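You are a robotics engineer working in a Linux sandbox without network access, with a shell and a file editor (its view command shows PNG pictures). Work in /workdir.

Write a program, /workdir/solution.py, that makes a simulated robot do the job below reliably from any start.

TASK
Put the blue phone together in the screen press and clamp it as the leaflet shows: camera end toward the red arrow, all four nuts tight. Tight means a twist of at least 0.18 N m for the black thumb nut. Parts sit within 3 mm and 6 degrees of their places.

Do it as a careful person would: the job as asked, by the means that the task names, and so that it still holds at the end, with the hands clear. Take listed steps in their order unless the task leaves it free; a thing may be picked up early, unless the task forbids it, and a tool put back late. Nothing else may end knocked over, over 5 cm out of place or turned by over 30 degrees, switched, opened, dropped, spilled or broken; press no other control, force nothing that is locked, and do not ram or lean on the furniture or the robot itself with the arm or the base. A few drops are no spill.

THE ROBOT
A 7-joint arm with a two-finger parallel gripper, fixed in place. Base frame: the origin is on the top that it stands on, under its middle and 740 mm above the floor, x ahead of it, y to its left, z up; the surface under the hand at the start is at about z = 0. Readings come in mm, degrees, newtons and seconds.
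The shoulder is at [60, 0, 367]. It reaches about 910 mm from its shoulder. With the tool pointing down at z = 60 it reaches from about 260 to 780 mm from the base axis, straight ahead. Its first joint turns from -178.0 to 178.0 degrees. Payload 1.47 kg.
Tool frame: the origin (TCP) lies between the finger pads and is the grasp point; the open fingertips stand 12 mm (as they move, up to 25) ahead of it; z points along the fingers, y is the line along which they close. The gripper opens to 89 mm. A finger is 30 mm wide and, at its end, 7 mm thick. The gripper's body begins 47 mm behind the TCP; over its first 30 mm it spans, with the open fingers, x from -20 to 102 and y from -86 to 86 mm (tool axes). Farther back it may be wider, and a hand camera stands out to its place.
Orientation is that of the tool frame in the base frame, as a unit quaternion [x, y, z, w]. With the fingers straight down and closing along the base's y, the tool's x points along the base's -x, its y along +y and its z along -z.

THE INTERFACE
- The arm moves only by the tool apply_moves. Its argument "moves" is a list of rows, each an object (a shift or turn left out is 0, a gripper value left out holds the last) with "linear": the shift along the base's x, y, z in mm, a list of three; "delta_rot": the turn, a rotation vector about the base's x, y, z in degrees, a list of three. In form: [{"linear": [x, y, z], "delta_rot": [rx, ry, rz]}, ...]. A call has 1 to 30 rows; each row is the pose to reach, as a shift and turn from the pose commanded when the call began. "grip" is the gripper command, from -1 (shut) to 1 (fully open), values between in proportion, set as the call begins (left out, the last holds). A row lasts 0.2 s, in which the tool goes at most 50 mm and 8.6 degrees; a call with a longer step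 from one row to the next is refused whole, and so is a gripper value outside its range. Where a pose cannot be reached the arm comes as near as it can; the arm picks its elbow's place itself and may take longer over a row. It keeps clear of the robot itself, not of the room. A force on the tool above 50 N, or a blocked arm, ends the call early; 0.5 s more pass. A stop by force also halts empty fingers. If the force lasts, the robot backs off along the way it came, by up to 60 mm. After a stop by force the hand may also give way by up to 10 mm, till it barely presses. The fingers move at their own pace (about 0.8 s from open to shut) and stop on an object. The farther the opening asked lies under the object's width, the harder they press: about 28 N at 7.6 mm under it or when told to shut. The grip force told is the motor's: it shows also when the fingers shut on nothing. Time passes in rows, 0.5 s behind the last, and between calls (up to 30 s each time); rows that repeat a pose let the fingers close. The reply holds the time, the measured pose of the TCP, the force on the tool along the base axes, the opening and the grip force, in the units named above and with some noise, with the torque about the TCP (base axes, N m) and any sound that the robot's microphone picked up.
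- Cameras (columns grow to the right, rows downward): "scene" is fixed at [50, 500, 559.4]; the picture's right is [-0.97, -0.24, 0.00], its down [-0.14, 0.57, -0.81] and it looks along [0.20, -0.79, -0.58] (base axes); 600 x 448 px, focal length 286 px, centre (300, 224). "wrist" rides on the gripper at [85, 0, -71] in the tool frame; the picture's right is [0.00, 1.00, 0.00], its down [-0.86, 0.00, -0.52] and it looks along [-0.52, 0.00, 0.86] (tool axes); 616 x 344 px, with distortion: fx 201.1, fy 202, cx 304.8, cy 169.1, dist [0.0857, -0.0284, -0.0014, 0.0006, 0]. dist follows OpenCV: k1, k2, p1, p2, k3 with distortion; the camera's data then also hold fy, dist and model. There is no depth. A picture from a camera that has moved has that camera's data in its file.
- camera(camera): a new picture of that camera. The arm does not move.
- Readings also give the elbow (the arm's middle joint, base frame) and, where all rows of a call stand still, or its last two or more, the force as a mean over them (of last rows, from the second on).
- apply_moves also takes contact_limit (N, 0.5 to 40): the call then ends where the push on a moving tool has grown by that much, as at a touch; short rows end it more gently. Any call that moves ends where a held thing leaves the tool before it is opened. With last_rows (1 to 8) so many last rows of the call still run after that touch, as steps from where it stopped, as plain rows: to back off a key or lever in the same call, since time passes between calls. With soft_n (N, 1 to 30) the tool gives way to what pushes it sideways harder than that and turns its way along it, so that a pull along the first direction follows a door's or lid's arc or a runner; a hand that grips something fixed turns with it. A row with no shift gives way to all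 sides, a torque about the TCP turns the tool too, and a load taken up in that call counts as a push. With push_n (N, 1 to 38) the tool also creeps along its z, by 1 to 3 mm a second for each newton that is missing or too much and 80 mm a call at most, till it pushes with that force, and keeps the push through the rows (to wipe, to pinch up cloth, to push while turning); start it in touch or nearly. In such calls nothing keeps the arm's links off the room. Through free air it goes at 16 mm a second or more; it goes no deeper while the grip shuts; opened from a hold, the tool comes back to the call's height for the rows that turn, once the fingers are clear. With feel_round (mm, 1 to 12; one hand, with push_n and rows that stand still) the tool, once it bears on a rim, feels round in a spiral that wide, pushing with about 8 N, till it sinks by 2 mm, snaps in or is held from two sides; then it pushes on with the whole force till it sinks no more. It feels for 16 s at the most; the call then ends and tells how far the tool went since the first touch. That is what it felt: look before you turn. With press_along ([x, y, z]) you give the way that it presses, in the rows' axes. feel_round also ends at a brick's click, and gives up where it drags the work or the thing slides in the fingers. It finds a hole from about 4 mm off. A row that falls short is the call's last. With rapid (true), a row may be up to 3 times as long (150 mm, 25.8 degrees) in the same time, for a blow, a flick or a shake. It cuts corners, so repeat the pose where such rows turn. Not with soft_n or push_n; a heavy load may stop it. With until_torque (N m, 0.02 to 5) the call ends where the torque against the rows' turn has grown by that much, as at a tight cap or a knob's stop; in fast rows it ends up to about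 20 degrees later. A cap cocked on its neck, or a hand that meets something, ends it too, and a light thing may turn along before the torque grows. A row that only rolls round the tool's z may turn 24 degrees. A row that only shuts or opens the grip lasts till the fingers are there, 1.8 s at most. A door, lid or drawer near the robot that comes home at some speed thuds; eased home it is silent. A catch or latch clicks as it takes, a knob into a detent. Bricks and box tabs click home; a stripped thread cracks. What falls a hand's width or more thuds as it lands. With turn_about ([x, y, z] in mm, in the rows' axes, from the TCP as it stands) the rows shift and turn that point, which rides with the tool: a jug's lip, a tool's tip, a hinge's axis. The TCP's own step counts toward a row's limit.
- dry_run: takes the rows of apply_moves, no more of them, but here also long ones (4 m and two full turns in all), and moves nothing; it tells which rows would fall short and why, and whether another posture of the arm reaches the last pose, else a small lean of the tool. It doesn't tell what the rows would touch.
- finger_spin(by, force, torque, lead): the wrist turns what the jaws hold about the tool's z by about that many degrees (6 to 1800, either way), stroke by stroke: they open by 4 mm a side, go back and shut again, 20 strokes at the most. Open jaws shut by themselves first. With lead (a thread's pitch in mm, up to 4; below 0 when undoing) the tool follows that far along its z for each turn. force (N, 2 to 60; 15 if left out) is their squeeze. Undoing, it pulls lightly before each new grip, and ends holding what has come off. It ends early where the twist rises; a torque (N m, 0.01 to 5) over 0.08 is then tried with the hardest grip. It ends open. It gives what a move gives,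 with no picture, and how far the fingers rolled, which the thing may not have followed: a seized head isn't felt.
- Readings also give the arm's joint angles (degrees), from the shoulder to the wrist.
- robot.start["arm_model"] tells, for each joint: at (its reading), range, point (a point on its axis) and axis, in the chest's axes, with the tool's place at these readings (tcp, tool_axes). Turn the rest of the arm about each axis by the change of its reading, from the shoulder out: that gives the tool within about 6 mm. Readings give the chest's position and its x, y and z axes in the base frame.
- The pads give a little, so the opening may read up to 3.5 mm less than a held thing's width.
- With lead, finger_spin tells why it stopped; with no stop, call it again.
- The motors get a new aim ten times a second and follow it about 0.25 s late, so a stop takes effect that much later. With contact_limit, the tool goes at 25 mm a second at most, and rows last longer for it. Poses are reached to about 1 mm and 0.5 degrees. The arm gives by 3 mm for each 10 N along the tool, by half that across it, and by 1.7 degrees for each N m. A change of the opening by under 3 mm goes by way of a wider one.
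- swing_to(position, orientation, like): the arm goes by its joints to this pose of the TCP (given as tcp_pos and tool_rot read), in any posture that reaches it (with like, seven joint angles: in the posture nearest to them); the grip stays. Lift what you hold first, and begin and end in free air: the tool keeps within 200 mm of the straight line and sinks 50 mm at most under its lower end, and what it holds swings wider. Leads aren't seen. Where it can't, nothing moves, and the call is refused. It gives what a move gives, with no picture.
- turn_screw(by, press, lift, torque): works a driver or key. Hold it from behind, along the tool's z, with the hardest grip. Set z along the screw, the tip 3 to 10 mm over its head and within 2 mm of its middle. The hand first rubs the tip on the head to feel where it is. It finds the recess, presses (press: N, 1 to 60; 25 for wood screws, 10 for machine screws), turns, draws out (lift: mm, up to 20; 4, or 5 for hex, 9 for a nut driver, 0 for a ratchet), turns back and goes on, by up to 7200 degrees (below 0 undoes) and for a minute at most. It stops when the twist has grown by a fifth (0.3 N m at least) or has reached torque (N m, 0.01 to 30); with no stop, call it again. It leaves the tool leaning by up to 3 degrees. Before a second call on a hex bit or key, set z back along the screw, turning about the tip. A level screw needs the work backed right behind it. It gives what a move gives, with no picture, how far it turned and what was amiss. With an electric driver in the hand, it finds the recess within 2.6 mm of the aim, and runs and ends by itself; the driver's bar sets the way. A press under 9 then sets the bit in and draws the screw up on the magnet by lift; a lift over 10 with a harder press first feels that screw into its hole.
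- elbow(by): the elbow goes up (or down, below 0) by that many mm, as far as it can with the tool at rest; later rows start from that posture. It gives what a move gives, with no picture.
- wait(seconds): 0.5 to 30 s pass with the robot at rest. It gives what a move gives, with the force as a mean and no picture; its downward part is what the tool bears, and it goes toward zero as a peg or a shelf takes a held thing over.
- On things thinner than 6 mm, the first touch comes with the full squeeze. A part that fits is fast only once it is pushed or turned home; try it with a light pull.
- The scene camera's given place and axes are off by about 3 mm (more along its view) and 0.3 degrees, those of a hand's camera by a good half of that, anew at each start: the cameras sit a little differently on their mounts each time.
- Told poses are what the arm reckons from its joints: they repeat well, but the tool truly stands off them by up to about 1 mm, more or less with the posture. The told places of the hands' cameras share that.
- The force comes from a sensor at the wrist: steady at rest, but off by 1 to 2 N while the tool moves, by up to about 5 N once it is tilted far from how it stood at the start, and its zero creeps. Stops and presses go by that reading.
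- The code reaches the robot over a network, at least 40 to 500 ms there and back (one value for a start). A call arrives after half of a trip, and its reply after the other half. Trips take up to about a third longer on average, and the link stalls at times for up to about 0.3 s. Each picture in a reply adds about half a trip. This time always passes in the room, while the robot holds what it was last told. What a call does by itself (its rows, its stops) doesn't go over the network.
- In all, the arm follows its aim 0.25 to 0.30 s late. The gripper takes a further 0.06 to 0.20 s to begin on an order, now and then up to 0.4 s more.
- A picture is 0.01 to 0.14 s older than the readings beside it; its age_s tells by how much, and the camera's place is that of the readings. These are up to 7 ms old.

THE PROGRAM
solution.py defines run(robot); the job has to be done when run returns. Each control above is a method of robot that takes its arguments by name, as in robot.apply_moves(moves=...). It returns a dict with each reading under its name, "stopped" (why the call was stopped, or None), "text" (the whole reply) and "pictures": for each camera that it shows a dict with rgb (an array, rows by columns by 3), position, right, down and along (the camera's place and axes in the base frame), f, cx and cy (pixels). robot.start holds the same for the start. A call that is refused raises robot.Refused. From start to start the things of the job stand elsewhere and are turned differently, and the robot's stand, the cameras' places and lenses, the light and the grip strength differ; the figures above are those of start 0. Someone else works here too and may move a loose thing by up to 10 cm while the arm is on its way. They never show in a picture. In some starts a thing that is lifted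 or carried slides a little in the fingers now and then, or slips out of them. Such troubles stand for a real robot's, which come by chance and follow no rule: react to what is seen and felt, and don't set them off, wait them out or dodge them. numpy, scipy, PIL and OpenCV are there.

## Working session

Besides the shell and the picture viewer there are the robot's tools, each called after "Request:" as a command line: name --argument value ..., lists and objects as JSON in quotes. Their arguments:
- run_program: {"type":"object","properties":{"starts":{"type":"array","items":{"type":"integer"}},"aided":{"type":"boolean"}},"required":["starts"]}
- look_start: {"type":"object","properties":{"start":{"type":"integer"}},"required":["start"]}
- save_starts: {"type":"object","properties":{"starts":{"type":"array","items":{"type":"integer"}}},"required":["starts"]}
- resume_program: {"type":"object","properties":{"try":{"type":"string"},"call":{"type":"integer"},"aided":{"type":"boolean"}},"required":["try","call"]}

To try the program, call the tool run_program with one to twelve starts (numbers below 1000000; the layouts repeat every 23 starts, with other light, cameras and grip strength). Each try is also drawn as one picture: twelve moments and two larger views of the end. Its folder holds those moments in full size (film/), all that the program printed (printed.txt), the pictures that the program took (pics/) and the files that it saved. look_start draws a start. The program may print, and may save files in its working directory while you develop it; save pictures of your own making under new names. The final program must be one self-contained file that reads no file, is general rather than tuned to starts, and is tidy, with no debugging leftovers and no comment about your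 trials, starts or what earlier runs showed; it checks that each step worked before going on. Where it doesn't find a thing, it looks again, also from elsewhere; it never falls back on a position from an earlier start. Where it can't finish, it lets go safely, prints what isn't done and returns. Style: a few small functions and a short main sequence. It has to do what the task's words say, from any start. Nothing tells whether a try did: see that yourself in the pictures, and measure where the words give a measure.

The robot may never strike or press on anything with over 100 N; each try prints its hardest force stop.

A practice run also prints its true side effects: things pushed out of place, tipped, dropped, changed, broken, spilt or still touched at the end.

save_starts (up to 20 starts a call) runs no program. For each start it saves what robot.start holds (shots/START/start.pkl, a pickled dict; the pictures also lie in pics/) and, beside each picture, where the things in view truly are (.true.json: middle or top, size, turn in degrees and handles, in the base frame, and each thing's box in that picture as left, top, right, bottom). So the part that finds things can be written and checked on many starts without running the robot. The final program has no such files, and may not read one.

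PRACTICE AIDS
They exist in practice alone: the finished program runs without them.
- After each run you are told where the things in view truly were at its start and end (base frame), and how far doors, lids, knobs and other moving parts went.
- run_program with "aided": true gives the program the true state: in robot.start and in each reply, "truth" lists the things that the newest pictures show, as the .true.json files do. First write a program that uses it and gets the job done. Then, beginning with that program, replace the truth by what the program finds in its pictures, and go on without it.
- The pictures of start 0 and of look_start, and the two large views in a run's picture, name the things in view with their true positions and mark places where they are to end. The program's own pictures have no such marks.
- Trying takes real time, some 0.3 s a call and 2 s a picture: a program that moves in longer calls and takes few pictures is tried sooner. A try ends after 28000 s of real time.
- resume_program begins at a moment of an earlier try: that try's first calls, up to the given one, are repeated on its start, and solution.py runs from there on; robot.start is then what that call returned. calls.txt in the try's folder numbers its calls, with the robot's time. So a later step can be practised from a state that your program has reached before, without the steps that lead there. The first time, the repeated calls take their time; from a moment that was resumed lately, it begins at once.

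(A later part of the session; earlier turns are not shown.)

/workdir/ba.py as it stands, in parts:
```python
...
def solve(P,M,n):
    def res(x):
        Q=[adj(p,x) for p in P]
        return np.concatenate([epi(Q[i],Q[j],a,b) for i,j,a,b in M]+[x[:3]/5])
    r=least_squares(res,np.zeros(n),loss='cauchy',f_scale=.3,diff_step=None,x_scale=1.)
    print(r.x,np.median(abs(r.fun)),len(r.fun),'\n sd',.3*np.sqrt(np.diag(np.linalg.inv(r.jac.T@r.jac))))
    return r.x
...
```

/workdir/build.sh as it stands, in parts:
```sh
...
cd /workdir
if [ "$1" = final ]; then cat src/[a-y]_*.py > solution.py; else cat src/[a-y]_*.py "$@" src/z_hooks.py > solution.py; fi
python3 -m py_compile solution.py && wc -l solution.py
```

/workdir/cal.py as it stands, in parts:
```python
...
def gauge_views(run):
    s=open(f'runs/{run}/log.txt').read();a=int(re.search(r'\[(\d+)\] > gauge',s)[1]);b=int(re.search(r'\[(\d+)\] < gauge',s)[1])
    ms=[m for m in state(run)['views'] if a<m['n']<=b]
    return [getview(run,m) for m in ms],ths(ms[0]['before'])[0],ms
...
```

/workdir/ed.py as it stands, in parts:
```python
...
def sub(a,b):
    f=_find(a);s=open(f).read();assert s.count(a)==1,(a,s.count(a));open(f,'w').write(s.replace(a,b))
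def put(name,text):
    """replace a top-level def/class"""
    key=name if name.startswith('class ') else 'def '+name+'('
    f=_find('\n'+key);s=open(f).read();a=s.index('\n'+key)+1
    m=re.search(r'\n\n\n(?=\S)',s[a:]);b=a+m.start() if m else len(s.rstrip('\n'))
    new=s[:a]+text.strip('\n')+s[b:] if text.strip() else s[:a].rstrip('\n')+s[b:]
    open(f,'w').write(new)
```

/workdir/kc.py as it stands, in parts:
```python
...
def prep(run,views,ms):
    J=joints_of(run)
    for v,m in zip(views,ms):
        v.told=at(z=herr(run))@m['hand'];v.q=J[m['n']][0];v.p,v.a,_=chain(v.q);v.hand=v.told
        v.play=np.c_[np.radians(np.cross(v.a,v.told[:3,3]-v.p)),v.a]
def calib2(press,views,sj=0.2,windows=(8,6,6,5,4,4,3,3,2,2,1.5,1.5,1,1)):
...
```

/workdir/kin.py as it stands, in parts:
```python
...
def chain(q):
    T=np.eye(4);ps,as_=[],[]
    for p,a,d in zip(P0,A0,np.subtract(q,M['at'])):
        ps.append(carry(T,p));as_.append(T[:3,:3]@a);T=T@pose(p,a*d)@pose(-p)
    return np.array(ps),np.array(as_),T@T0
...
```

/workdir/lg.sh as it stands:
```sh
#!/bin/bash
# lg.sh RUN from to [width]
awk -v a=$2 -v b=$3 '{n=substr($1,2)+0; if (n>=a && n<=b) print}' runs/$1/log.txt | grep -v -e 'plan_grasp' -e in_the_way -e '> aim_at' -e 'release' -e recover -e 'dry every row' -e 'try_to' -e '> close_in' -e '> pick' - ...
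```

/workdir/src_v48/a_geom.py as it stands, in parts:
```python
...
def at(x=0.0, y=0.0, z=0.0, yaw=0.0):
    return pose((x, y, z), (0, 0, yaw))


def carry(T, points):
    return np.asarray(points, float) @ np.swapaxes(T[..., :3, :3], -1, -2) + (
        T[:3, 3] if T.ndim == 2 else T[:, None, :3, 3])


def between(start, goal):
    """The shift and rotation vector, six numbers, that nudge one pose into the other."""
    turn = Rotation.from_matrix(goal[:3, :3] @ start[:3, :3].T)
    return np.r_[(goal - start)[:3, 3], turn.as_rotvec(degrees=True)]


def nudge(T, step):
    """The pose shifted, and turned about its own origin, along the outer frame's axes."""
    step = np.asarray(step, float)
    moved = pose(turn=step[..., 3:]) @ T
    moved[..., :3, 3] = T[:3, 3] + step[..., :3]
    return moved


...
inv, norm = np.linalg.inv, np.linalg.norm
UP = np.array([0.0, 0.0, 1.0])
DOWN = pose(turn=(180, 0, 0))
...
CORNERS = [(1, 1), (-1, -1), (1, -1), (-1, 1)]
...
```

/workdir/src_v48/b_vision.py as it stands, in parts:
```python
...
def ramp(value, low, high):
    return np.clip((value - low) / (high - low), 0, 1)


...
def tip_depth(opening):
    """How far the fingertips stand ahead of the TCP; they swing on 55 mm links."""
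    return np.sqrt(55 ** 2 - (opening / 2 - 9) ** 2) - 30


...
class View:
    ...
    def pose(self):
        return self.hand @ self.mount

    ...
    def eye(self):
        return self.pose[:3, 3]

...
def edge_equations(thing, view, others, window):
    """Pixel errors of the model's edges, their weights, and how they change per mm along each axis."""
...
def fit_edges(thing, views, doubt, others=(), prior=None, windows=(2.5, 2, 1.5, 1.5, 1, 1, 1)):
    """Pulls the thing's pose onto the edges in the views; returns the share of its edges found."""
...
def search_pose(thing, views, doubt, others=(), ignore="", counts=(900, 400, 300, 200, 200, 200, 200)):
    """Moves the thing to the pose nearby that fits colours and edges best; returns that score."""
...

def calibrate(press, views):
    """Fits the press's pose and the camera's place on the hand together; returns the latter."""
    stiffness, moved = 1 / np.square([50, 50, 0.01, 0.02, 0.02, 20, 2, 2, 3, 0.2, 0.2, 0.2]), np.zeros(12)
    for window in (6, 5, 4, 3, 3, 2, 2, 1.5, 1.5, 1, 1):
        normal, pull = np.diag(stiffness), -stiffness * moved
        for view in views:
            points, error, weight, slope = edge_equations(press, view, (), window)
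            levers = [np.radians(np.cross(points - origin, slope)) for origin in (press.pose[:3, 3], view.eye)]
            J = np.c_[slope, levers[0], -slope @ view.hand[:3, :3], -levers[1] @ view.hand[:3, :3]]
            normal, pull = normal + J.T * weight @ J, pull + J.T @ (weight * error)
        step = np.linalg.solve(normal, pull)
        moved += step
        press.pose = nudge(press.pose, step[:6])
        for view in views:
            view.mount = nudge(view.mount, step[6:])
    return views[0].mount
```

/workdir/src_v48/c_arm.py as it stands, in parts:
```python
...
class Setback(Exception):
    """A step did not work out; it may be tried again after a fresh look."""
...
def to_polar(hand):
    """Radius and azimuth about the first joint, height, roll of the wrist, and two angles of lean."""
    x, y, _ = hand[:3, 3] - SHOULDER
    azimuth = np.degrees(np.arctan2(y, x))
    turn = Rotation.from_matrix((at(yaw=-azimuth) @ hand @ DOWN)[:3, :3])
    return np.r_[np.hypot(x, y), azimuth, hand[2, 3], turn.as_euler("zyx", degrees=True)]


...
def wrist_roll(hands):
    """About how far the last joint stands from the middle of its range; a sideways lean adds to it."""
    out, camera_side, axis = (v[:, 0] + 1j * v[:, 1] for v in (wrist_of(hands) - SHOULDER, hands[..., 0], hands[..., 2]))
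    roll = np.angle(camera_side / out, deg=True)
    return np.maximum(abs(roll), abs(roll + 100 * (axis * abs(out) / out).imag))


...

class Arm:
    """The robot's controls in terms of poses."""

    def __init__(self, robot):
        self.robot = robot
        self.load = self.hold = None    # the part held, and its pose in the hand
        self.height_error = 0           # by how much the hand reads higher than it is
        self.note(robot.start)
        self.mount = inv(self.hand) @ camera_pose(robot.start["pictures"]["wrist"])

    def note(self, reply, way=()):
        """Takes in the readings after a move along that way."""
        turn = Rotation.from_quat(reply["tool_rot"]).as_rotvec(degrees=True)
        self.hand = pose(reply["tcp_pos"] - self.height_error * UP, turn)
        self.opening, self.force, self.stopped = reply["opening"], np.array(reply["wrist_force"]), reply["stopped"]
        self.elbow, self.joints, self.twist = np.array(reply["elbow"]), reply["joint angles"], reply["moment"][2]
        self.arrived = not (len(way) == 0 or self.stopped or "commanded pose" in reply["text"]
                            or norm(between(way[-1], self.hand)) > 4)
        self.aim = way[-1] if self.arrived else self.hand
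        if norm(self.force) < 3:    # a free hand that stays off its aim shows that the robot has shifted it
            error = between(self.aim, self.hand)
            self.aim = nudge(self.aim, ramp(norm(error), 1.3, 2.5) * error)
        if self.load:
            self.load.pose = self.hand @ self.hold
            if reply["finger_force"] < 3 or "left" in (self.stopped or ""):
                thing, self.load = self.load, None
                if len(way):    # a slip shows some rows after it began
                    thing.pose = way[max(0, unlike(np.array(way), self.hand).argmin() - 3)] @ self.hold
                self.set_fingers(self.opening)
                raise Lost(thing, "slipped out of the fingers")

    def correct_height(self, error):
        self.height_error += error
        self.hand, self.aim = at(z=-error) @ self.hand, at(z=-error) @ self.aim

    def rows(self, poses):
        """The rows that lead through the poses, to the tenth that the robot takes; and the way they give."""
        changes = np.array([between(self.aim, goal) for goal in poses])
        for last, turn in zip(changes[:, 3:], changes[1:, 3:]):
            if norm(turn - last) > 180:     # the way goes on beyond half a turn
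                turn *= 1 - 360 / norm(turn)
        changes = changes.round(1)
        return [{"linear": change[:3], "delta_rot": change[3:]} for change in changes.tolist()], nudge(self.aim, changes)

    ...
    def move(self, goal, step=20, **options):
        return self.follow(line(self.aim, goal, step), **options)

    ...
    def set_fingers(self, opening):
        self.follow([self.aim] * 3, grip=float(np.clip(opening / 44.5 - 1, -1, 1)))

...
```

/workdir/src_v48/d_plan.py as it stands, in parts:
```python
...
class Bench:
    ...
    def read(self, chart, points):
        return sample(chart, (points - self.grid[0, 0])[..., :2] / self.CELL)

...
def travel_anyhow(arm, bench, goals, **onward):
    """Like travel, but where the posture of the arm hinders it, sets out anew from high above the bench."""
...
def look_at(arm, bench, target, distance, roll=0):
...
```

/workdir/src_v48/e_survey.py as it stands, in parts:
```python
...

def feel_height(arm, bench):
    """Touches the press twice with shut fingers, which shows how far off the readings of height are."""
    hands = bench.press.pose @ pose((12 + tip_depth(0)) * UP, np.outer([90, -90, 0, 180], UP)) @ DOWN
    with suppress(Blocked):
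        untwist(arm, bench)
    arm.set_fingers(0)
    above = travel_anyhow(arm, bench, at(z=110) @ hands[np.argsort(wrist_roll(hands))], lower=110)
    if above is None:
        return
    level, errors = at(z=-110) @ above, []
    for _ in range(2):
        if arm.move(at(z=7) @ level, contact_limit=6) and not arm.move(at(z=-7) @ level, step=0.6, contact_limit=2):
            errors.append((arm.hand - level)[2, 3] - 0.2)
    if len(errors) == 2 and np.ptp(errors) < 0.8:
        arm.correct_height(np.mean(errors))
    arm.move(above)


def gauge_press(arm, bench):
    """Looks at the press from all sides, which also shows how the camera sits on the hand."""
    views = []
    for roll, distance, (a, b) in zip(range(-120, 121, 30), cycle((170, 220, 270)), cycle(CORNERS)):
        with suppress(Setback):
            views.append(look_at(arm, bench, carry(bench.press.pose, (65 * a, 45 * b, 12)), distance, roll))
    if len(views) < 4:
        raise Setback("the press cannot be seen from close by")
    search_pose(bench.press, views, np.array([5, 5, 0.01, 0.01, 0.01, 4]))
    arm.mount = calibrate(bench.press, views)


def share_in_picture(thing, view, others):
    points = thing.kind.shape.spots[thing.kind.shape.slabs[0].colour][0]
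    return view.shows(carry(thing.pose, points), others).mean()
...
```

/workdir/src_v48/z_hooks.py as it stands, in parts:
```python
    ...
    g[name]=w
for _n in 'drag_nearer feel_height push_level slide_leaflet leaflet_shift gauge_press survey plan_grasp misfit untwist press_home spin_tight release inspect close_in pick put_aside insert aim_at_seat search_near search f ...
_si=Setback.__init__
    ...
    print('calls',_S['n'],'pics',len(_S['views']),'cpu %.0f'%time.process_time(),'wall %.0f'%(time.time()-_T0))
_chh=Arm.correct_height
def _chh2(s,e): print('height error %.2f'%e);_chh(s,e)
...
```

```bash
cd /workdir && cat ph.py; cat > kv.py <<'E'
from kc import *
def ik(hand,j5,j7,el):
    def res(q):
        p,a,T=chain(q);return np.r_[between(T,hand)[:5]*[1,1,1,5,5],q[4]-j5,q[6]-j7,(p[3,2]-el)*2]
    az=to_polar(hand)[1]
    def res(q):
        p,a,T=chain(q);return np.r_[T[:3,3]-hand[:3,3],T[:2,2]*300,q[4]-j5,q[6]-j7,(p[3,2]-el)*2]
    return least_squares(res,[az,25,0,130,j5,25,j7],max_nfev=40).x
def touches(run):
    s=open(f'runs/{run}/log.txt').read();out=[]
    for m in re.finditer(r"> (press_home +(\w+)|feel_height)[^\n]*\n(?:[^\n]*\n){1,12}?[^\n]*'contact_limit': 2(?:\.5)?\} \S+ \[([^\]]*)\] [^\n]*j57 (\S+) (\S+) M \S+ el (\S+)",s):
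        p=np.array(eval(m[3]));ref={'battery':50.3,'board':50.9,None:12.2+tip_depth(0)}[m[2]]
        q=ik(at(*p)@DOWN,*map(float,m.groups()[3:]));P,A,_=chain(q)
        out.append((p[2]-ref,np.radians(np.cross(A,p-P))[:,2]))
    return out
def one(run):
    views,press,ms=gauge_views(run);prep(run,views,ms)
    if run=='048_start338':
        for v in views: v.mount=nudge(v.mount,[4,0,0,0,0,0])
    search_pose(press, views, np.array([5, 5, 0.01, 0.01, 0.01, 4]))
    mv,sd=calib2(press,views,0.15)
    return mv,views[0].mount,press.pose,[(t,t+j@mv[12:]) for t,j in touches(run)],min(fit_edges(copy(press),[v],[.01]*6,windows=(1,)) for v in views)
if __name__=='__main__':
    from multiprocessing import Pool
    np.set_printoptions(precision=2,suppress=True,linewidth=200)
    runs=[os.path.basename(d) for d in sorted(glob.glob('runs/04[458]_*'))];R=dict(zip(runs,Pool(2).map(one,runs)))
    pickle.dump(R,open('tmp/kv.pkl','wb'))
    for run,(mv,_,P,T,f) in R.items(): print(run[-3:],mv[6:9].round(1),mv[13:18],'%.2f'%f,*['%.1f>%.1f'%t for t in T])
    T=np.array([t for r in R.values() for t in r[3] if abs(t[0])<3.5]);print(T.mean(0),T.std(0),np.median(abs(T-np.median(T,0)),0))
E
time OMP_NUM_THREADS=1 python3 kv.py
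```

```text
import re,sys,glob
for f in sorted(sum([glob.glob(f'runs/{p}_start*/log.txt') for p in sys.argv[1:]],[])):
    out=[];on=False;kind='';body=''
    for l in open(f):
        if '> fill' in l: kind=re.search(r'kind=(\w+)',l).group(1)
        if '< misfit' in l and 'body(' in l: body=re.search(r'body\([-\d.]+,[-\d.]+,([-\d.]+)',l).group(1)
        if '> press_home' in l: on=True;out.append('|'+kind[:3])
        if on and "'contact_limit': 2.5" in l: out.append(re.search(r', ([-\d.]+)\] F',l).group(1)+('' if 'stopped' in l else 'E'))
        if '< press_home' in l: on=False;out.append(l.split()[3][0])
    print(f[5:17],body,*out)
300 [ 0.9  0.9 -0.1] [-0.06  0.06  0.12  0.3  -0.04] 0.71 0.1>0.2 0.0>0.1
301 [ 0.5  1.  -2.8] [ 0.02 -0.01 -0.01  0.05  0.05] 0.61 0.3>0.1 0.2>-0.0
302 [ 0.2 -1.6  2.6] [-0.13  0.14  0.03  0.16 -0.02] 0.65 -0.1>0.4 -0.2>0.3
303 [ 1.5 -0.7 -1.8] [ 0.16 -0.03 -0.03  0.01 -0.12] 0.53 0.0>-0.7 -0.1>-0.9
304 [ 2.7 -1.5 -3.5] [-0.03  0.03  0.03  0.12 -0.05] 0.61 -0.2>-0.0 -0.3>-0.1
305 [-0.7  0.3  2.2] [-0.02  0.04  0.07 -0.01  0.01] 0.70 0.3>0.2 0.2>0.1
306 [-0.5  0.5  1.4] [ 0.01 -0.01 -0.06 -0.01  0.04] 0.59 -0.2>-0.1 -0.4>-0.3
307 [ 2.8  0.8 -1.1] [ 0.   -0.08 -0.04 -0.05  0.02] 0.58 0.0>0.0 0.1>0.1
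308 [-0.2 -1.1  0.8] [-0.06  0.07 -0.03  0.06 -0.02] 0.67 -0.2>0.4 -0.3>0.4
309 [ 1.4 -1.4 -2.8] [ 0.    0.    0.04  0.06 -0.01] 0.76 0.1>-0.0 0.1>-0.1
310 [-1.3 -1.7  2.6] [-0.01  0.06 -0.05  0.04 -0.01] 0.67 -0.3>-0.0 -0.2>0.1
311 [0.6 0.3 1. ] [-0.01 -0.07 -0.06 -0.14  0.03] 0.60 0.1>0.3 0.1>0.3
312 [-1.5 -0.3  1.1] [ 0.05  0.01 -0.03  0.01  0.02] 0.61 0.4>0.2 0.4>0.2
313 [0.2 0.5 1.9] [-0.    0.05  0.05  0.12  0.  ] 0.68 -0.2>-0.4 0.0>-0.2
314 [-0.7  0.1 -1.2] [-0.04  0.02  0.12 -0.02  0.02] 0.70 0.6>0.3
315 [-0.6  0.6 -1.8] [-0.28 -0.27 -0.06  0.05  0.03] 0.69 1.0>3.0 3.9>6.1
316 [-1.3 -0.6  1.7] [ 0.13  0.14 -0.   -0.09  0.08] 0.61 0.7>-0.1 0.5>-0.5
317 [-1.8  0.5  2. ] [-0.03 -0.1   0.12  0.03 -0.07] 0.53 0.2>-0.1 0.0>-0.3
318 [ 2.9 -0.  -2. ] [ 0.03  0.04 -0.04 -0.06 -0.04] 0.66 0.3>0.4 0.3>0.3
319 [ 4.7 -1.7 -1.8] [-0.07  0.04  0.14  0.09 -0.04] 0.59 0.0>-0.0 0.0>-0.1
320 [0.3 0.9 1.5] [ 0.09 -0.03 -0.05  0.07  0.04] 0.62 0.0>-0.5 0.0>-0.6
321 [ 0.3  0.2 -0.6] [ 0.02 -0.08 -0.01 -0.06 -0.08] 0.64 -0.1>-0.3 -0.2>-0.4
322 [-1.6 -1.1  0.8] [ 0.02 -0.04  0.03 -0.05 -0.09] 0.62 0.4>0.2 0.5>0.2
325 [ 1.6 -0.4  0.3] [-0.   -0.04 -0.05 -0.03 -0.01] 0.69 2.8>2.9 -0.1>0.0
315 [-0.1  1.  -2.4] [-0.24 -0.37 -0.01  0.01 -0.01] 0.67 -1.6>-0.5 -1.9>-0.4 -2.2>-0.8
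330 [-1.5 -0.9  0.2] [-0.05  0.04  0.05 -0.04 -0.06] 0.67 0.0>0.3 0.1>0.3 0.0>0.2
331 [-0.1  1.3 -3.5] [ 0.02 -0.03 -0.05 -0.02  0.01] 0.57 0.0>0.0 0.0>0.0 0.0>-0.0
332 [-1.2  0.1 -0.7] [ 0.02 -0.    0.09  0.04 -0.06] 0.64 -0.2>-0.5 -0.1>-0.4 -0.2>-0.6
333 [ 0.2 -0.4  0.7] [ 0.03 -0.04  0.16  0.13 -0.01] 0.66 0.9>0.1 0.7>-0.1 0.5>-0.5
334 [-1.   1.4  2.1] [-0.19 -0.1   0.15  0.    0.  ] 0.58 -0.7>0.0 -0.3>0.4 0.0>0.8
335 [0.4 0.  0.1] [ 0.06  0.07 -0.06  0.01 -0.01] 0.76 0.1>0.0 -0.1>-0.2 0.0>-0.1
336 [ 1.5  0.5 -1.2] [ 0.04  0.1   0.11  0.05 -0.  ] 0.65 0.2>-0.4 0.5>-0.1 0.3>-0.4
337 [ 1.8  1.1 -1.3] [ 0.06 -0.21  0.05  0.06  0.04] 0.68 1.1>-0.0 1.0>0.1 1.0>0.1
338 [ 0.5 -0.3  0.3] [-0.    0.06 -0.04  0.07  0.03] 0.64 -0.4>-0.1
339 [ 2.3  0.2 -2. ] [ 0.04 -0.01  0.08  0.01 -0.1 ] 0.45 -0.2>-0.7 -0.1>-0.6 -0.2>-0.8
340 [ 0.1 -1.9  1.5] [ 0.03  0.04  0.03  0.06 -0.01] 0.52 0.0>-0.2 0.3>0.0 0.6>0.3
[0.08 0.  ] [0.6  0.58] [0.2  0.24]
real	0m40.719s
user	1m5.275s
sys	0m2.507s
```

```bash
cd /workdir && grep -n "def search_pose" -A22 src/b_vision.py; grep -n "cached_property" -A2 src/b_vision.py | head -20; cat > e1.py <<'E'
from ed import *
put('calibrate','''def calibrate(press, views, plays, touches, guess):
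    """Fits the press's pose, the camera's place on the hand and the errors of the joints' zeros together.

    plays: for each view, how the hand moves with each joint; touches: pairs of a play and an error of height;
    guess: a shift of the camera to begin with. Returns how well the edges fit, then the three results.
    """
    def update_views():
        for view, before, play in zip(views, told, plays):
            view.mount, view.hand = nudge(before.mount, moved[6:12]), nudge(before.hand, moved[12:] @ play)

    press, told, views = copy(press), views, [copy(view) for view in views]
    stiffness = 1 / np.square([50, 50, 0.01, 0.02, 0.02, 20, 2, 2, 3, 0.2, 0.2, 0.2, 0.001, *[0.1] * 5, 0.001])
    moved = np.r_[np.zeros(6), guess, np.zeros(10)]
    update_views()
    search_pose(press, views, np.array([5, 5, 0.01, 0.01, 0.01, 4]))
    for window in (8, 6, 6, 5, 4, 4, 3, 3, 2, 2, 1.5, 1.5, 1, 1):
        equations = [(np.r_[np.zeros(12), play[:, 2]][None], [-error - moved[12:] @ play[:, 2]], [100])
                     for play, error in touches]
        for view, play in zip(views, plays):
            points, error, weight, slope = edge_equations(press, view, (), window)
            of_press, of_camera, of_hand = (np.c_[slope, np.radians(np.cross(points - T[:3, 3], slope))]
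                                            for T in (press.pose, view.pose, view.hand))
            of_mount = of_camera @ np.kron(np.eye(2), view.hand[:3, :3])
            equations.append((np.c_[of_press, -of_mount, -of_hand @ play.T], error, weight))
        J, error, weight = map(np.concatenate, zip(*equations))
        step = np.linalg.solve(J.T * weight @ J + np.diag(stiffness), J.T @ (weight * error) - stiffness * moved)
        press.pose, moved = nudge(press.pose, step[:6]), moved + step
        update_views()
    return weight.mean(), press.pose, views[0].mount, moved[12:]
''')
put('feel_height','''def feel_height(arm, bench):
    """Touches the press twice with shut fingers; if both agree, returns for each the play and the error of height."""
    hands = bench.press.pose @ pose((12 + tip_depth(0)) * UP, np.outer([90, -90, 0, 180], UP)) @ DOWN
    arm.set_fingers(0)
    above = travel_anyhow(arm, bench, at(z=110) @ hands[np.argsort(wrist_roll(hands))], lower=110)
    if above is None:
        return []
    level, touches = at(z=-110) @ above, []
    for _ in range(2):
        if arm.move(at(z=7) @ level, contact_limit=6) and not arm.move(at(z=-7) @ level, step=0.6, contact_limit=2):
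            touches.append((arm.play, (arm.hand - level)[2, 3] - 0.2))
    arm.move(above)
    return touches if len(touches) == 2 and abs(touches[0][1] - touches[1][1]) < 0.8 else []
''')
put('gauge_press','''def gauge_press(arm, bench):
    """Looks at the press from all sides and touches it, which also shows how far camera and joints are off."""
    views, plays = [], []
    for roll, distance, (a, b) in zip(range(-120, 121, 30), cycle((170, 220, 270)), cycle(CORNERS)):
        with suppress(Setback):
            views.append(look_at(arm, bench, carry(bench.press.pose, (65 * a, 45 * b, 12)), distance, roll))
            plays.append(arm.play)
    if len(views) < 4:
        raise Setback("the press cannot be seen from close by")
    touches = feel_height(arm, bench)
    search_pose(bench.press, views, np.array([5, 5, 0.01, 0.01, 0.01, 4]))
    fits = [calibrate(bench.press, views, plays, touches, (2.5 * a, 2.5 * b, 0)) for a, b in [(0, 0), *CORNERS]]
    _, bench.press.pose, arm.mount, arm.zero_errors = max(fits, key=lambda fit: fit[0])
''')
sub('''        feel_height(arm, bench)
        gauge_press''','''        gauge_press''')
sub('''    def correct_height(self, error):
        self.height_error += error
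        self.hand, self.aim = at(z=-error) @ self.hand, at(z=-error) @ self.aim

''','')
sub('''        self.height_error = 0           # by how much the hand reads higher than it is
''','''        self.zero_errors = np.zeros(7)  # how far each joint stands off its reading
        self.correction = np.zeros(6)   # what that does to the hand in its present posture
''')
sub('''        self.hand = pose(reply["tcp_pos"] - self.height_error * UP, turn)
''','''        self.hand = nudge(pose(reply["tcp_pos"], turn), self.correction)
''')
sub('''            self.aim = nudge(self.aim, ramp(norm(error), 1.3, 2.5) * error)
''','''            self.aim = nudge(self.aim, ramp(norm(error), 1.3, 2.5) * error)
        self.correct_for_posture()
''')
sub('''    def rows(self, poses):
''','''    def correct_for_posture(self):
        self.play = joint_play(self.robot.start["arm_model"], self.joints)
        change = self.zero_errors @ self.play - self.correction
        self.hand, self.aim, self.correction = nudge(self.hand, change), nudge(self.aim, change), self.correction + change

    def rows(self, poses):
''')
sub('''class Arm:
''','''def joint_play(model, joints):
    """For each joint, the shift and turn of the hand that one degree of it makes."""
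    link, points, axes = at(), [], []
    for point, axis, angle in zip(np.array(model["point"]), np.array(model["axis"]), np.subtract(joints, model["at"])):
        points.append(carry(link, point))
        axes.append(link[:3, :3] @ axis)
        link = link @ pose(point, angle * axis) @ pose(-point)
    return np.c_[np.radians(np.cross(axes, carry(link, model["tcp"]) - np.array(points))), axes]


class Arm:
''')
E
python3 e1.py; python3 - <<'E'
s=open('src/z_hooks.py').read();s=s[:s.index('_chh=Arm.correct_height')]
s+='''_gp=gauge_press
def gauge_press(arm,bench):
    m=arm.mount;_gp(arm,bench);print('mount',between(m,arm.mount)[:3],'dq',*arm.zero_errors[1:6].round(2))
'''
open('src/z_hooks.py','w').write(s)
E
./build.sh; head -20 off.py
cat > kv2.py <<'E'
from kv import *
def one2(run):
    views,press,ms=gauge_views(run);prep(run,views,ms)
    plays=[joint_play(M,v.q) for v in views];assert abs(plays[0]-views[0].play).max()<.1
    T=touches(run);tt=[(np.c_[0*j,0*j,j],t) for t,j in T[:1] if abs(t)<2.5 and run!='045_start315']*2
    t0=time.process_time()
    search_pose(press, views, np.array([5, 5, 0.01, 0.01, 0.01, 4]))
    fits=[calibrate(press, views, plays, tt, (2.5 * a, 2.5 * b, 0)) for a, b in [(0, 0), *CORNERS]]
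    b=max(fits,key=lambda f:f[0])
    return b,between(views[0].mount,b[2]),np.array([f[0] for f in fits]),np.array([norm(between(f[2],b[2])) for f in fits]),[(t,t+j@b[3]) for t,j in T],time.process_time()-t0
import time
if __name__=='__main__':
    from multiprocessing import Pool
    np.set_printoptions(precision=2,suppress=True,linewidth=200)
    runs=[os.path.basename(d) for d in sorted(glob.glob('runs/04[458]_*'))];R=dict(zip(runs,Pool(2).map(one2,runs)))
    pickle.dump(R,open('tmp/kv2.pkl','wb'))
    for run,(b,m,f,d,T,t) in R.items(): print(run[-3:],m[:3].round(1),(100*b[3][1:6]).astype(int),(f*100).astype(int),d.max().round(1),*['%.1f>%.1f'%t for t in T],'%.0f'%t)
E
time OMP_NUM_THREADS=1 python3 kv2.py
```

```text
220:def search_pose(thing, views, doubt, others=(), ignore="", counts=(900, 400, 300, 200, 200, 200, 200)):
221-    """Moves the thing to the pose nearby that fits colours and edges best; returns that score."""
222-    probes = []
223-    for view in views:
224-        colours = [p for p in colour_probes(thing, view, others) if p[0] != ignore]
225-        probes += [(view, colour, points, weights / len(colours)) for colour, points, weights in colours]
226-        points = seen_edges(thing, view, others)[0]
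227-        if len(points):
228-            probes.append((view, "edge", points, np.full(len(points), 1.5 / max(len(points), 30))))
229-    mean, cover = np.zeros(6), np.eye(6)
230-    for count in counts:
231-        steps = RANDOM.multivariate_normal(mean, cover, count)
232-        poses = nudge(thing.pose, steps * doubt)
233-        score = -0.01 * (steps ** 2).sum(1)
234-        for view, name, points, weights in probes:
235-            score += sample(view.maps[name], view.project(points, poses)) @ weights / len(views)
236-        best = steps[np.argsort(-score)[:25]]
237-        mean, cover = best[:8].mean(0), 0.8 * np.cov(best.T) + 0.2 * cover
238-    thing.pose = nudge(thing.pose, mean * doubt)
239-    return score.max()
240-
241-
242-def mosaic(views, name, grid, others=()):
99:    @cached_property
100-    def smooth(self):
101-        return cv2.GaussianBlur(self.rgb, (0, 0), 0.6)
--
103:    @cached_property
104-    def maps(self):
105-        """How well each pixel fits each colour, judged against the grey of the bench top."""
2047 solution.py
from dev import *
import time
for f in sorted(glob.glob('src/[a-y]_*.py')): exec(compile(open(f).read(),f,'exec'))
def twist(T): return between(np.eye(4),T)
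_d=pickle.load(open('shots/0/start.pkl','rb'))
M0=np.eye(4);M0[:3,:3]=np.array([[0,1,0],[-.8558,0,-.5173],[-.5173,0,.8558]]).T;M0[:3,3]=[85.2,0,-70.8]
def mkview(f,op=89,corr=np.zeros(6)):
    p=loadpic(f);return View(p,camera_pose(p)@inv(M0),nudge(M0,corr),op)
def overlay(view,ths,sc=3,crop=None,text='',others=()):
    im=view.rgb[:,:,::-1].copy();im[view.clear==0]=im[view.clear==0]*.8+[50,0,50]
    im=cv2.resize(im.clip(0,255).astype('u1'),None,fx=sc,fy=sc,interpolation=cv2.INTER_CUBIC)
    for t in ths:
        for u in view.project(carry(t.pose,seen_edges(t,view,others)[0])): cv2.circle(im,tuple(int(round(x)) for x in (u+.5)*sc-.5),1 if sc>2 else 0,(0,255,0),-1)
    if crop:
        c=(view.project(carry(ths[0].pose,[0,0,5]))*sc).astype(int)
        im=cv2.getRectSubPix(im,(crop,crop),(float(c[0]),float(c[1])))
    cv2.putText(im,text,(3,14),0,.5,(0,255,255),1)
    return im
KINDS=dict(block=BLOCK,pad=PAD,body=BODY,battery=BATTERY,board=BOARD,screen=SCREEN,plate=PLATE,buffer=BUFFER,nut=NUT)
def wrap(a): return (a+180)%360-180
300 [ 0.9  0.9 -0.2] [-2  5 10 28 -3] [66 66 66 66 66] 0.0 0.1>0.0 0.0>-0.1 7
301 [ 0.5  1.  -2.9] [ 3 -1 -1  5  4] [59 59 59 59 59] 0.0 0.3>0.0 0.2>-0.1 7
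302 [ 0.5 -1.6  2.3] [-3  6  0 12 -1] [62 62 62 62 40] 3.3 -0.1>0.1 -0.2>-0.1 7
303 [ 1.5 -0.9 -1.2] [  3  -5  -2   2 -11] [54 54 54 54 54] 0.0 0.0>-0.0 -0.1>-0.2 7
304 [ 2.7 -1.5 -3.5] [-2  3  2 10 -4] [58 58 58 58 58] 0.0 -0.2>-0.0 -0.3>-0.1 7
305 [-0.7  0.3  2.1] [-1  3  8 -1  1] [64 64 64 64 64] 0.0 0.3>0.1 0.2>-0.1 7
306 [-0.5  0.5  1.6] [-1 -1 -5  0  3] [59 59 59 59 59] 0.0 -0.2>-0.0 -0.4>-0.2 7
307 [ 2.8  0.8 -1.1] [ 0 -6 -4 -4  1] [58 58 31 58 58] 2.9 0.0>0.0 0.1>0.1 7
308 [-0.3 -1.1  0.4] [ 0  8 -3  6 -1] [64 64 64 64 64] 0.0 -0.2>0.1 -0.3>-0.0 7
309 [ 1.4 -1.4 -2.7] [0 0 4 5 0] [69 69 69 69 69] 0.0 0.1>-0.0 0.1>-0.0 6
310 [-1.3 -1.7  2.6] [-1  5 -4  3  0] [63 61 63 63 63] 0.4 -0.3>-0.0 -0.2>0.1 7
311 [0.6 0.3 0.8] [  2  -5  -4 -14   3] [57 57 57 57 57] 0.0 0.1>0.1 0.1>0.0 7
312 [-1.5 -0.4  0.9] [ 8  1 -3  1  1] [61 56 61 61 61] 1.0 0.4>0.0 0.4>-0.0 7
313 [0.2 0.5 2.2] [-6  2  5 10  0] [64 64 56 64 64] 0.4 -0.2>-0.0 0.0>0.2 6
314 [-0.7  0.1 -1.4] [ 0  2 10 -1  2] [64 64 64 64 64] 0.0 0.6>0.0 6
315 [-0.6  0.6 -1.9] [-25 -23  -7   5   3] [62 62 62 62 62] 0.0 1.0>2.9 3.9>6.0 7
316 [-1.3 -0.6  1.8] [10 13  1 -7  6] [61 61 61 61 61] 0.0 0.7>-0.0 0.5>-0.3 7
317 [-1.9  0.5  2.1] [-2 -9 10  2 -6] [53 51 53 53 53] 0.4 0.2>-0.0 0.0>-0.3 7
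318 [ 3.   0.  -2.3] [ 9  3 -4 -6 -3] [67 67 67 67 67] 0.0 0.3>0.1 0.3>-0.0 6
319 [ 4.6 -1.7 -1.8] [-6  4 13  8 -3] [63 63 39 63 33] 3.8 0.0>-0.0 0.0>-0.0 7
320 [0.3 1.2 1.9] [ 1 -6 -3  4  3] [60 60 58 60 60] 0.2 0.0>-0.1 0.0>-0.1 6
321 [ 0.3  0.2 -0.4] [ 0 -6 -1 -5 -7] [60 60 60 60 60] 0.0 -0.1>-0.0 -0.2>-0.1 6
322 [-1.6 -1.1  0.7] [ 4 -3  2 -5 -8] [60 60 60 60 60] 0.0 0.4>0.0 0.5>0.1 7
325 [ 1.6 -0.4  0.3] [ 0 -3 -4 -2 -1] [59 59 40 59 31] 3.5 2.8>2.9 -0.1>0.0 6
315 [-0.2  1.  -1.9] [-28 -32  -1   1   0] [67 67 67 67 67] 0.0 -1.6>-0.1 -1.9>0.1 -2.2>-0.3 6
330 [-1.4 -0.9 -0.1] [ 0  4  4 -4 -6] [66 66 66 66 66] 0.0 0.0>0.0 0.1>0.1 0.0>-0.0 6
331 [-0.1  1.3 -3.5] [ 2 -2 -4 -1  1] [59 59 59 59 59] 0.0 0.0>0.0 0.0>-0.0 0.0>-0.0 6
332 [-1.3  0.1 -0.3] [-6  0 10  4 -5] [64 64 64 64 64] 0.0 -0.2>-0.0 -0.1>-0.0 -0.2>-0.1 7
333 [ 0.2 -0.4  0.6] [ 5 -3 14 12 -1] [62 62 62 62 62] 0.0 0.9>0.0 0.7>-0.2 0.5>-0.5 6
334 [-1.   1.4  2.1] [-17  -8  13   0   0] [60 60 60 60 60] 0.0 -0.7>-0.0 -0.3>0.4 0.0>0.7 6
335 [0.4 0.1 0.1] [ 6  6 -5  0 -1] [67 67 67 67 67] 0.0 0.1>0.0 -0.1>-0.2 0.0>-0.1 6
336 [ 1.4  0.5 -0.9] [-1  8 11  5  0] [59 59 59 59 59] 0.0 0.2>-0.0 0.5>0.2 0.3>-0.1 7
337 [ 1.8  1.1 -1.3] [  6 -19   4   5   4] [61 61 57 61 61] 0.6 1.1>0.0 1.0>0.0 1.0>0.1 7
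338 [ 4.5 -0.3  0.4] [-1  6 -3  6  2] [64 64 33 64 33] 6.5 -0.4>-0.0 7
339 [ 2.3  0.3 -1.5] [-5 -1 10  0 -7] [51 51 50 51 51] 0.4 -0.2>-0.1 -0.1>-0.1 -0.2>-0.2 7
340 [ 0.1 -1.8  1.6] [ 0  3  4  4 -1] [53 53 53 53 53] 0.0 0.0>-0.0 0.3>0.2 0.6>0.5 6
real	2m15.807s
user	3m55.336s
sys	0m4.825s
```

```bash
cd /workdir && cat > kv3.py <<'E'
from kv import *
R=pickle.load(open('tmp/kv2.pkl','rb'));D={}
for run,(b,*_) in R.items():
    s=open(f'runs/{run}/log.txt').read()
    for m in re.finditer(r"> pick +(\w+)\([^,]*,[^,]*,(\S+)[^\n]*hand=\([^)]* t([\d.]+)\)(?:[^\n]*\n){1,3}[^\n]*'contact_limit': 2\} \S+ \[([^\]]*)\] F \[[^\]]*\] op ([\d.]+) \S+ j57 (\S+) (\S+) M \S+ el (\S+)([^\n]*)",s):
        p=np.array(eval(m[4]))
        if float(m[3])>178 and abs(float(m[2]))<1.5 and 'as much' in m[9]:
            q=ik(at(*p)@DOWN,*map(float,m.groups()[5:8]));P,A,_=chain(q);z=p[2]-tip_depth(float(m[5]))
            D.setdefault(m[1],[]).append((z,z+np.radians(np.cross(A,p-P))[:,2]@b[3],int(run[-3:])))
for k,v in D.items():
    v=np.array(v);print(k,len(v),np.median(v[:,:2],0).round(2),v[:,:2].std(0).round(2),*['%d:%.1f>%.1f'%(c,a,b) for a,b,c in v])
E
python3 kv3.py
```

```text
board 21 [1.65 1.61] [0.73 0.31] 300:1.5>1.5 301:1.9>1.6 304:1.1>1.3 306:1.3>1.7 309:1.7>1.5 310:1.1>1.6 311:1.4>1.4 312:2.1>1.6 315:-1.1>1.0 317:1.5>1.1 317:1.6>1.4 318:2.2>1.7 319:1.6>1.6 320:1.8>1.8 322:2.0>1.5 332:1.5>1.6 332:2.1>2.3 333:2.4>0.8 335:1.6>1.5 337:2.6>1.8 340:2.0>1.9
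screen 3 [0.84 0.55] [0.2  0.08] 301:0.8>0.4 304:0.4>0.6 305:0.8>0.5
battery 16 [0.29 0.35] [1.29 1.83] 302:0.2>0.3 304:-0.0>0.3 305:0.9>0.5 307:0.7>0.6 308:-0.0>0.4 309:0.3>0.2 310:-0.1>0.2 315:4.2>7.8 315:-2.7>0.4 316:1.3>0.3 321:0.2>0.4 322:1.1>0.5 330:0.6>0.5 331:0.2>0.1 332:0.1>0.2 333:1.1>-0.2
```

```bash
cd /workdir && grep -E "< misfit|! |< spin|< tighten" runs/048_start315/log.txt | cut -c1-120 | sed -n 12,52p; ./lg.sh 048_start315 1225 1250 170 | grep -v "look\|dry\|leaflet\|plan_gr"
```

```text
[405] ! pick Setback('the fingers missed the main board')
[434] < misfit 0.09 board(517.1,-177.3,21.3 y-44.7 t0.0)s0.71 cpu 0.8
[453] ! pick Setback('the fingers missed the touch screen')
[477] < misfit 0.37 screen(490.1,-149.9,27.2 y-44.5 t0.0)s0.86 cpu 0.7
[501] < misfit 0.51 pad(490.3,-150.7,29.9 y-45.0 t0.0)s0.86 cpu 0.6
[525] < misfit 0.34 plate(490.7,-150.4,38.3 y-44.8 t0.0)s0.74 cpu 0.7
[549] < misfit 0.38 buffer(579.7,-182.5,46.2 y89.9 t0.0)s0.80 cpu 0.6
[576] < misfit 0.92 buffer(400.3,-119.5,46.8 y-14.3 t0.0)s0.74 cpu 0.6
[602] < misfit 0.26 buffer(523.8,-239.1,46.5 y-30.0 t0.0)s0.78 cpu 0.6
[632] < misfit 0.25 buffer(457.1,-60.7,46.8 y30.5 t0.0)s0.55 cpu 0.6
[664] < spin_tight 0 cpu 0.0
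[756] < spin_tight 0 cpu 0.2
[756] < tighten 0 cpu 0.4
[761] < misfit 0.61 nut(580.2,-182.7,56.4 y-44.7 t0.0)s0.68 cpu 0.6
[792] < spin_tight 0 cpu 0.0
[881] < spin_tight 0 cpu 0.2
[881] < tighten 0 cpu 0.3
[886] < misfit 0.32 nut(401.3,-118.2,55.7 y30.6 t0.0)s0.63 cpu 0.5
[904] ! pick Setback('the fingers missed the thumb nut')
[954] ! close_in Setback('no way to take the thumb nut')
[990] < spin_tight 0 cpu 0.0
[1112] < spin_tight 0.29 cpu 0.3
[1112] < tighten 0.29 cpu 0.4
[1117] < misfit 0.11 nut(523.4,-238.4,55.1 y-104.7 t0.0)s0.74 cpu 0.5
[1158] ! aim_at_seat Setback('the thumb nut has slid in the fingers')
[1158] ! insert Setback('the thumb nut has slid in the fingers')
[1197] < spin_tight 0 cpu 0.0
[1249] ! spin_tight Setback('the fingers find no hold on the nut')
[1249] ! tighten Setback('the fingers find no hold on the nut')
[1249] ! insert Setback('the fingers find no hold on the nut')
[1254] < misfit 3.14 nut(460.7,-61.1,63.0 y-14.4 t0.0)s0.59 cpu 0.6
[1271] ! pick Setback('the fingers missed the thumb nut')
[1276] < misfit 3.29 nut(459.4,-59.7,63.8 y-14.1 t0.0)s0.76 cpu 0.5
[1292] ! pick Setback('the fingers missed the thumb nut')
[1297] < misfit 3.74 nut(459.8,-59.6,64.9 y-14.3 t0.0)s0.67 cpu 0.5
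[1316] ! pick Setback('the fingers missed the thumb nut')
[1321] < misfit 3.41 nut(459.7,-59.6,64.0 y-14.2 t0.0)s0.78 cpu 0.5
[1338] ! pick Setback('the fingers missed the thumb nut')
[1343] < misfit 3.85 nut(460.6,-60.9,65.0 y-14.3 t0.0)s0.74 cpu 0.5
[1361] ! pick Setback('the fingers missed the thumb nut')
[1366] < misfit 4.00 nut(460.1,-60.2,65.5 y-14.3 t0.0)s0.69 cpu 0.5
[1225] mv 3 {'grip': -1.0} 2226.9 [459.9,-61.2,82.4] F [30.5,-9.5,-4.5] op 25.6 28.0 j57 38 -112 M -0.02 
[1226] mv 3 {'grip': -0.15} 2229.0 [460.2,-61.2,82.3] F [-0.1,0.6,-0.1] op 37.9 0.0 j57 39 -112 M 0.0 
[1227] mv 1 {} 2229.8 [452.0,-59.7,81.0] F [18.1,-5.6,-4.8] op 41.6 8.8 j57 38 -111 M -0.05 
[1228] mv 3 {'grip': -1.0} 2231.7 [459.7,-61.8,81.9] F [35.2,-11.1,-6.8] op 25.6 27.8 j57 39 -112 M -0.07 
[1229] mv 3 {'grip': -0.15} 2233.6 [460.0,-61.9,81.9] F [-0.1,0.6,-0.1] op 37.9 0.0 j57 39 -112 M -0.01 
[1230] mv 1 {} 2234.5 [451.6,-58.9,81.1] F [21.7,-7.9,-5.4] op 42.0 10.6 j57 38 -112 M -0.07 
[1231] mv 3 {'grip': -1.0} 2236.4 [459.9,-60.8,82.1] F [39.8,-13.3,-8.9] op 25.6 27.9 j57 39 -112 M -0.03 
[1232] mv 3 {'grip': -0.15} 2238.6 [452.3,-57.5,81.3] F [23.3,-6.0,-5.5] op 41.6 10.8 j57 39 -112 M -0.01 
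[1233] mv 1 {} 2239.5 [453.1,-58.0,81.5] F [13.8,-0.5,0.4] op 40.0 6.8 j57 39 -112 M 0.04 
[1234] mv 3 {'grip': -1.0} 2241.4 [460.3,-59.7,82.2] F [27.8,-5.4,-1.1] op 25.6 27.3 j57 39 -113 M -0.02 
[1235] mv 3 {'grip': -0.15} 2243.7 [460.5,-59.8,82.2] F [-0.1,0.6,-0.1] op 37.9 0.2 j57 40 -113 M -0.01 
[1236] mv 1 {} 2244.6 [452.0,-59.4,80.5] F [17.9,-1.8,-3.5] op 41.2 8.6 j57 39 -113 M 0.02 
[1237] mv 3 {'grip': -1.0} 2246.4 [459.7,-62.3,81.3] F [32.2,-7.5,-3.7] op 25.6 28.3 j57 40 -113 M -0.04 
[1238] mv 3 {'grip': -0.15} 2248.3 [460.0,-62.3,81.2] F [-0.1,0.6,-0.1] op 37.9 0.1 j57 40 -113 M 0.0 
[1239] mv 1 {} 2249.2 [451.5,-60.1,80.0] F [21.5,-6.2,-7.5] op 42.0 10.2 j57 40 -113 M -0.06 
[1240] mv 3 {'grip': -1.0} 2251.1 [459.5,-62.1,81.2] F [37.1,-11.1,-8.1] op 25.6 27.9 j57 40 -113 M -0.06 
[1241] mv 3 {'grip': -0.15} 2253.2 [459.8,-62.2,81.2] F [0.1,0.6,-0.1] op 37.9 0.0 j57 40 -114 M -0.01 
[1242] mv 1 {} 2254.3 [451.4,-59.2,80.6] F [25.5,-7.8,-8.1] op 42.4 12.2 j57 40 -113 M -0.06 
[1243] mv 3 {'grip': -1.0} 2256.2 [459.8,-61.5,82.0] F [41.8,-13.3,-10.8] op 25.6 27.9 j57 41 -114 M -0.06 
[1244] mv 3 {'grip': -0.15} 2258.7 [460.1,-61.6,82.0] F [0.0,0.5,-0.2] op 37.9 0.0 j57 42 -114 M -0.01 
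[1245] mv 1 {} 2259.6 [450.8,-59.4,81.0] F [27.3,-9.6,-8.2] op 43.3 13.6 j57 41 -114 M -0.09 
[1246] mv 3 {'grip': -1.0} 2260.8 [459.4,-61.4,82.0] F [-0.3,0.6,-0.3] op 27.6 0.4 j57 42 -114 M -0.01  row 1: the force on the tool passed its limit at 54 N (the rea
[1247] mv 3 {'grip': -0.15} 2262.3 [459.1,-61.1,82.1] F [0.0,0.5,-0.3] op 37.7 0.0 j57 42 -114 M -0.01 
[1248] mv 3 {} 2263.5 [458.2,-61.5,117.3] F [0.0,0.5,-0.4] op 37.7 0.1 j57 33 -108 M -0.02 
[1249] elbow 0 {'by': 200} 2264.6 [459.1,-61.2,117.3] F [0.0,0.7,-0.2] op 37.7 0.0 j57 25 -102 M -0.01 
[1249] ! spin_tight Setback('the fingers find no hold on the nut')
[1249] ! tighten Setback('the fingers find no hold on the nut')
[1249] ! insert Setback('the fingers find no hold on the nut')
```

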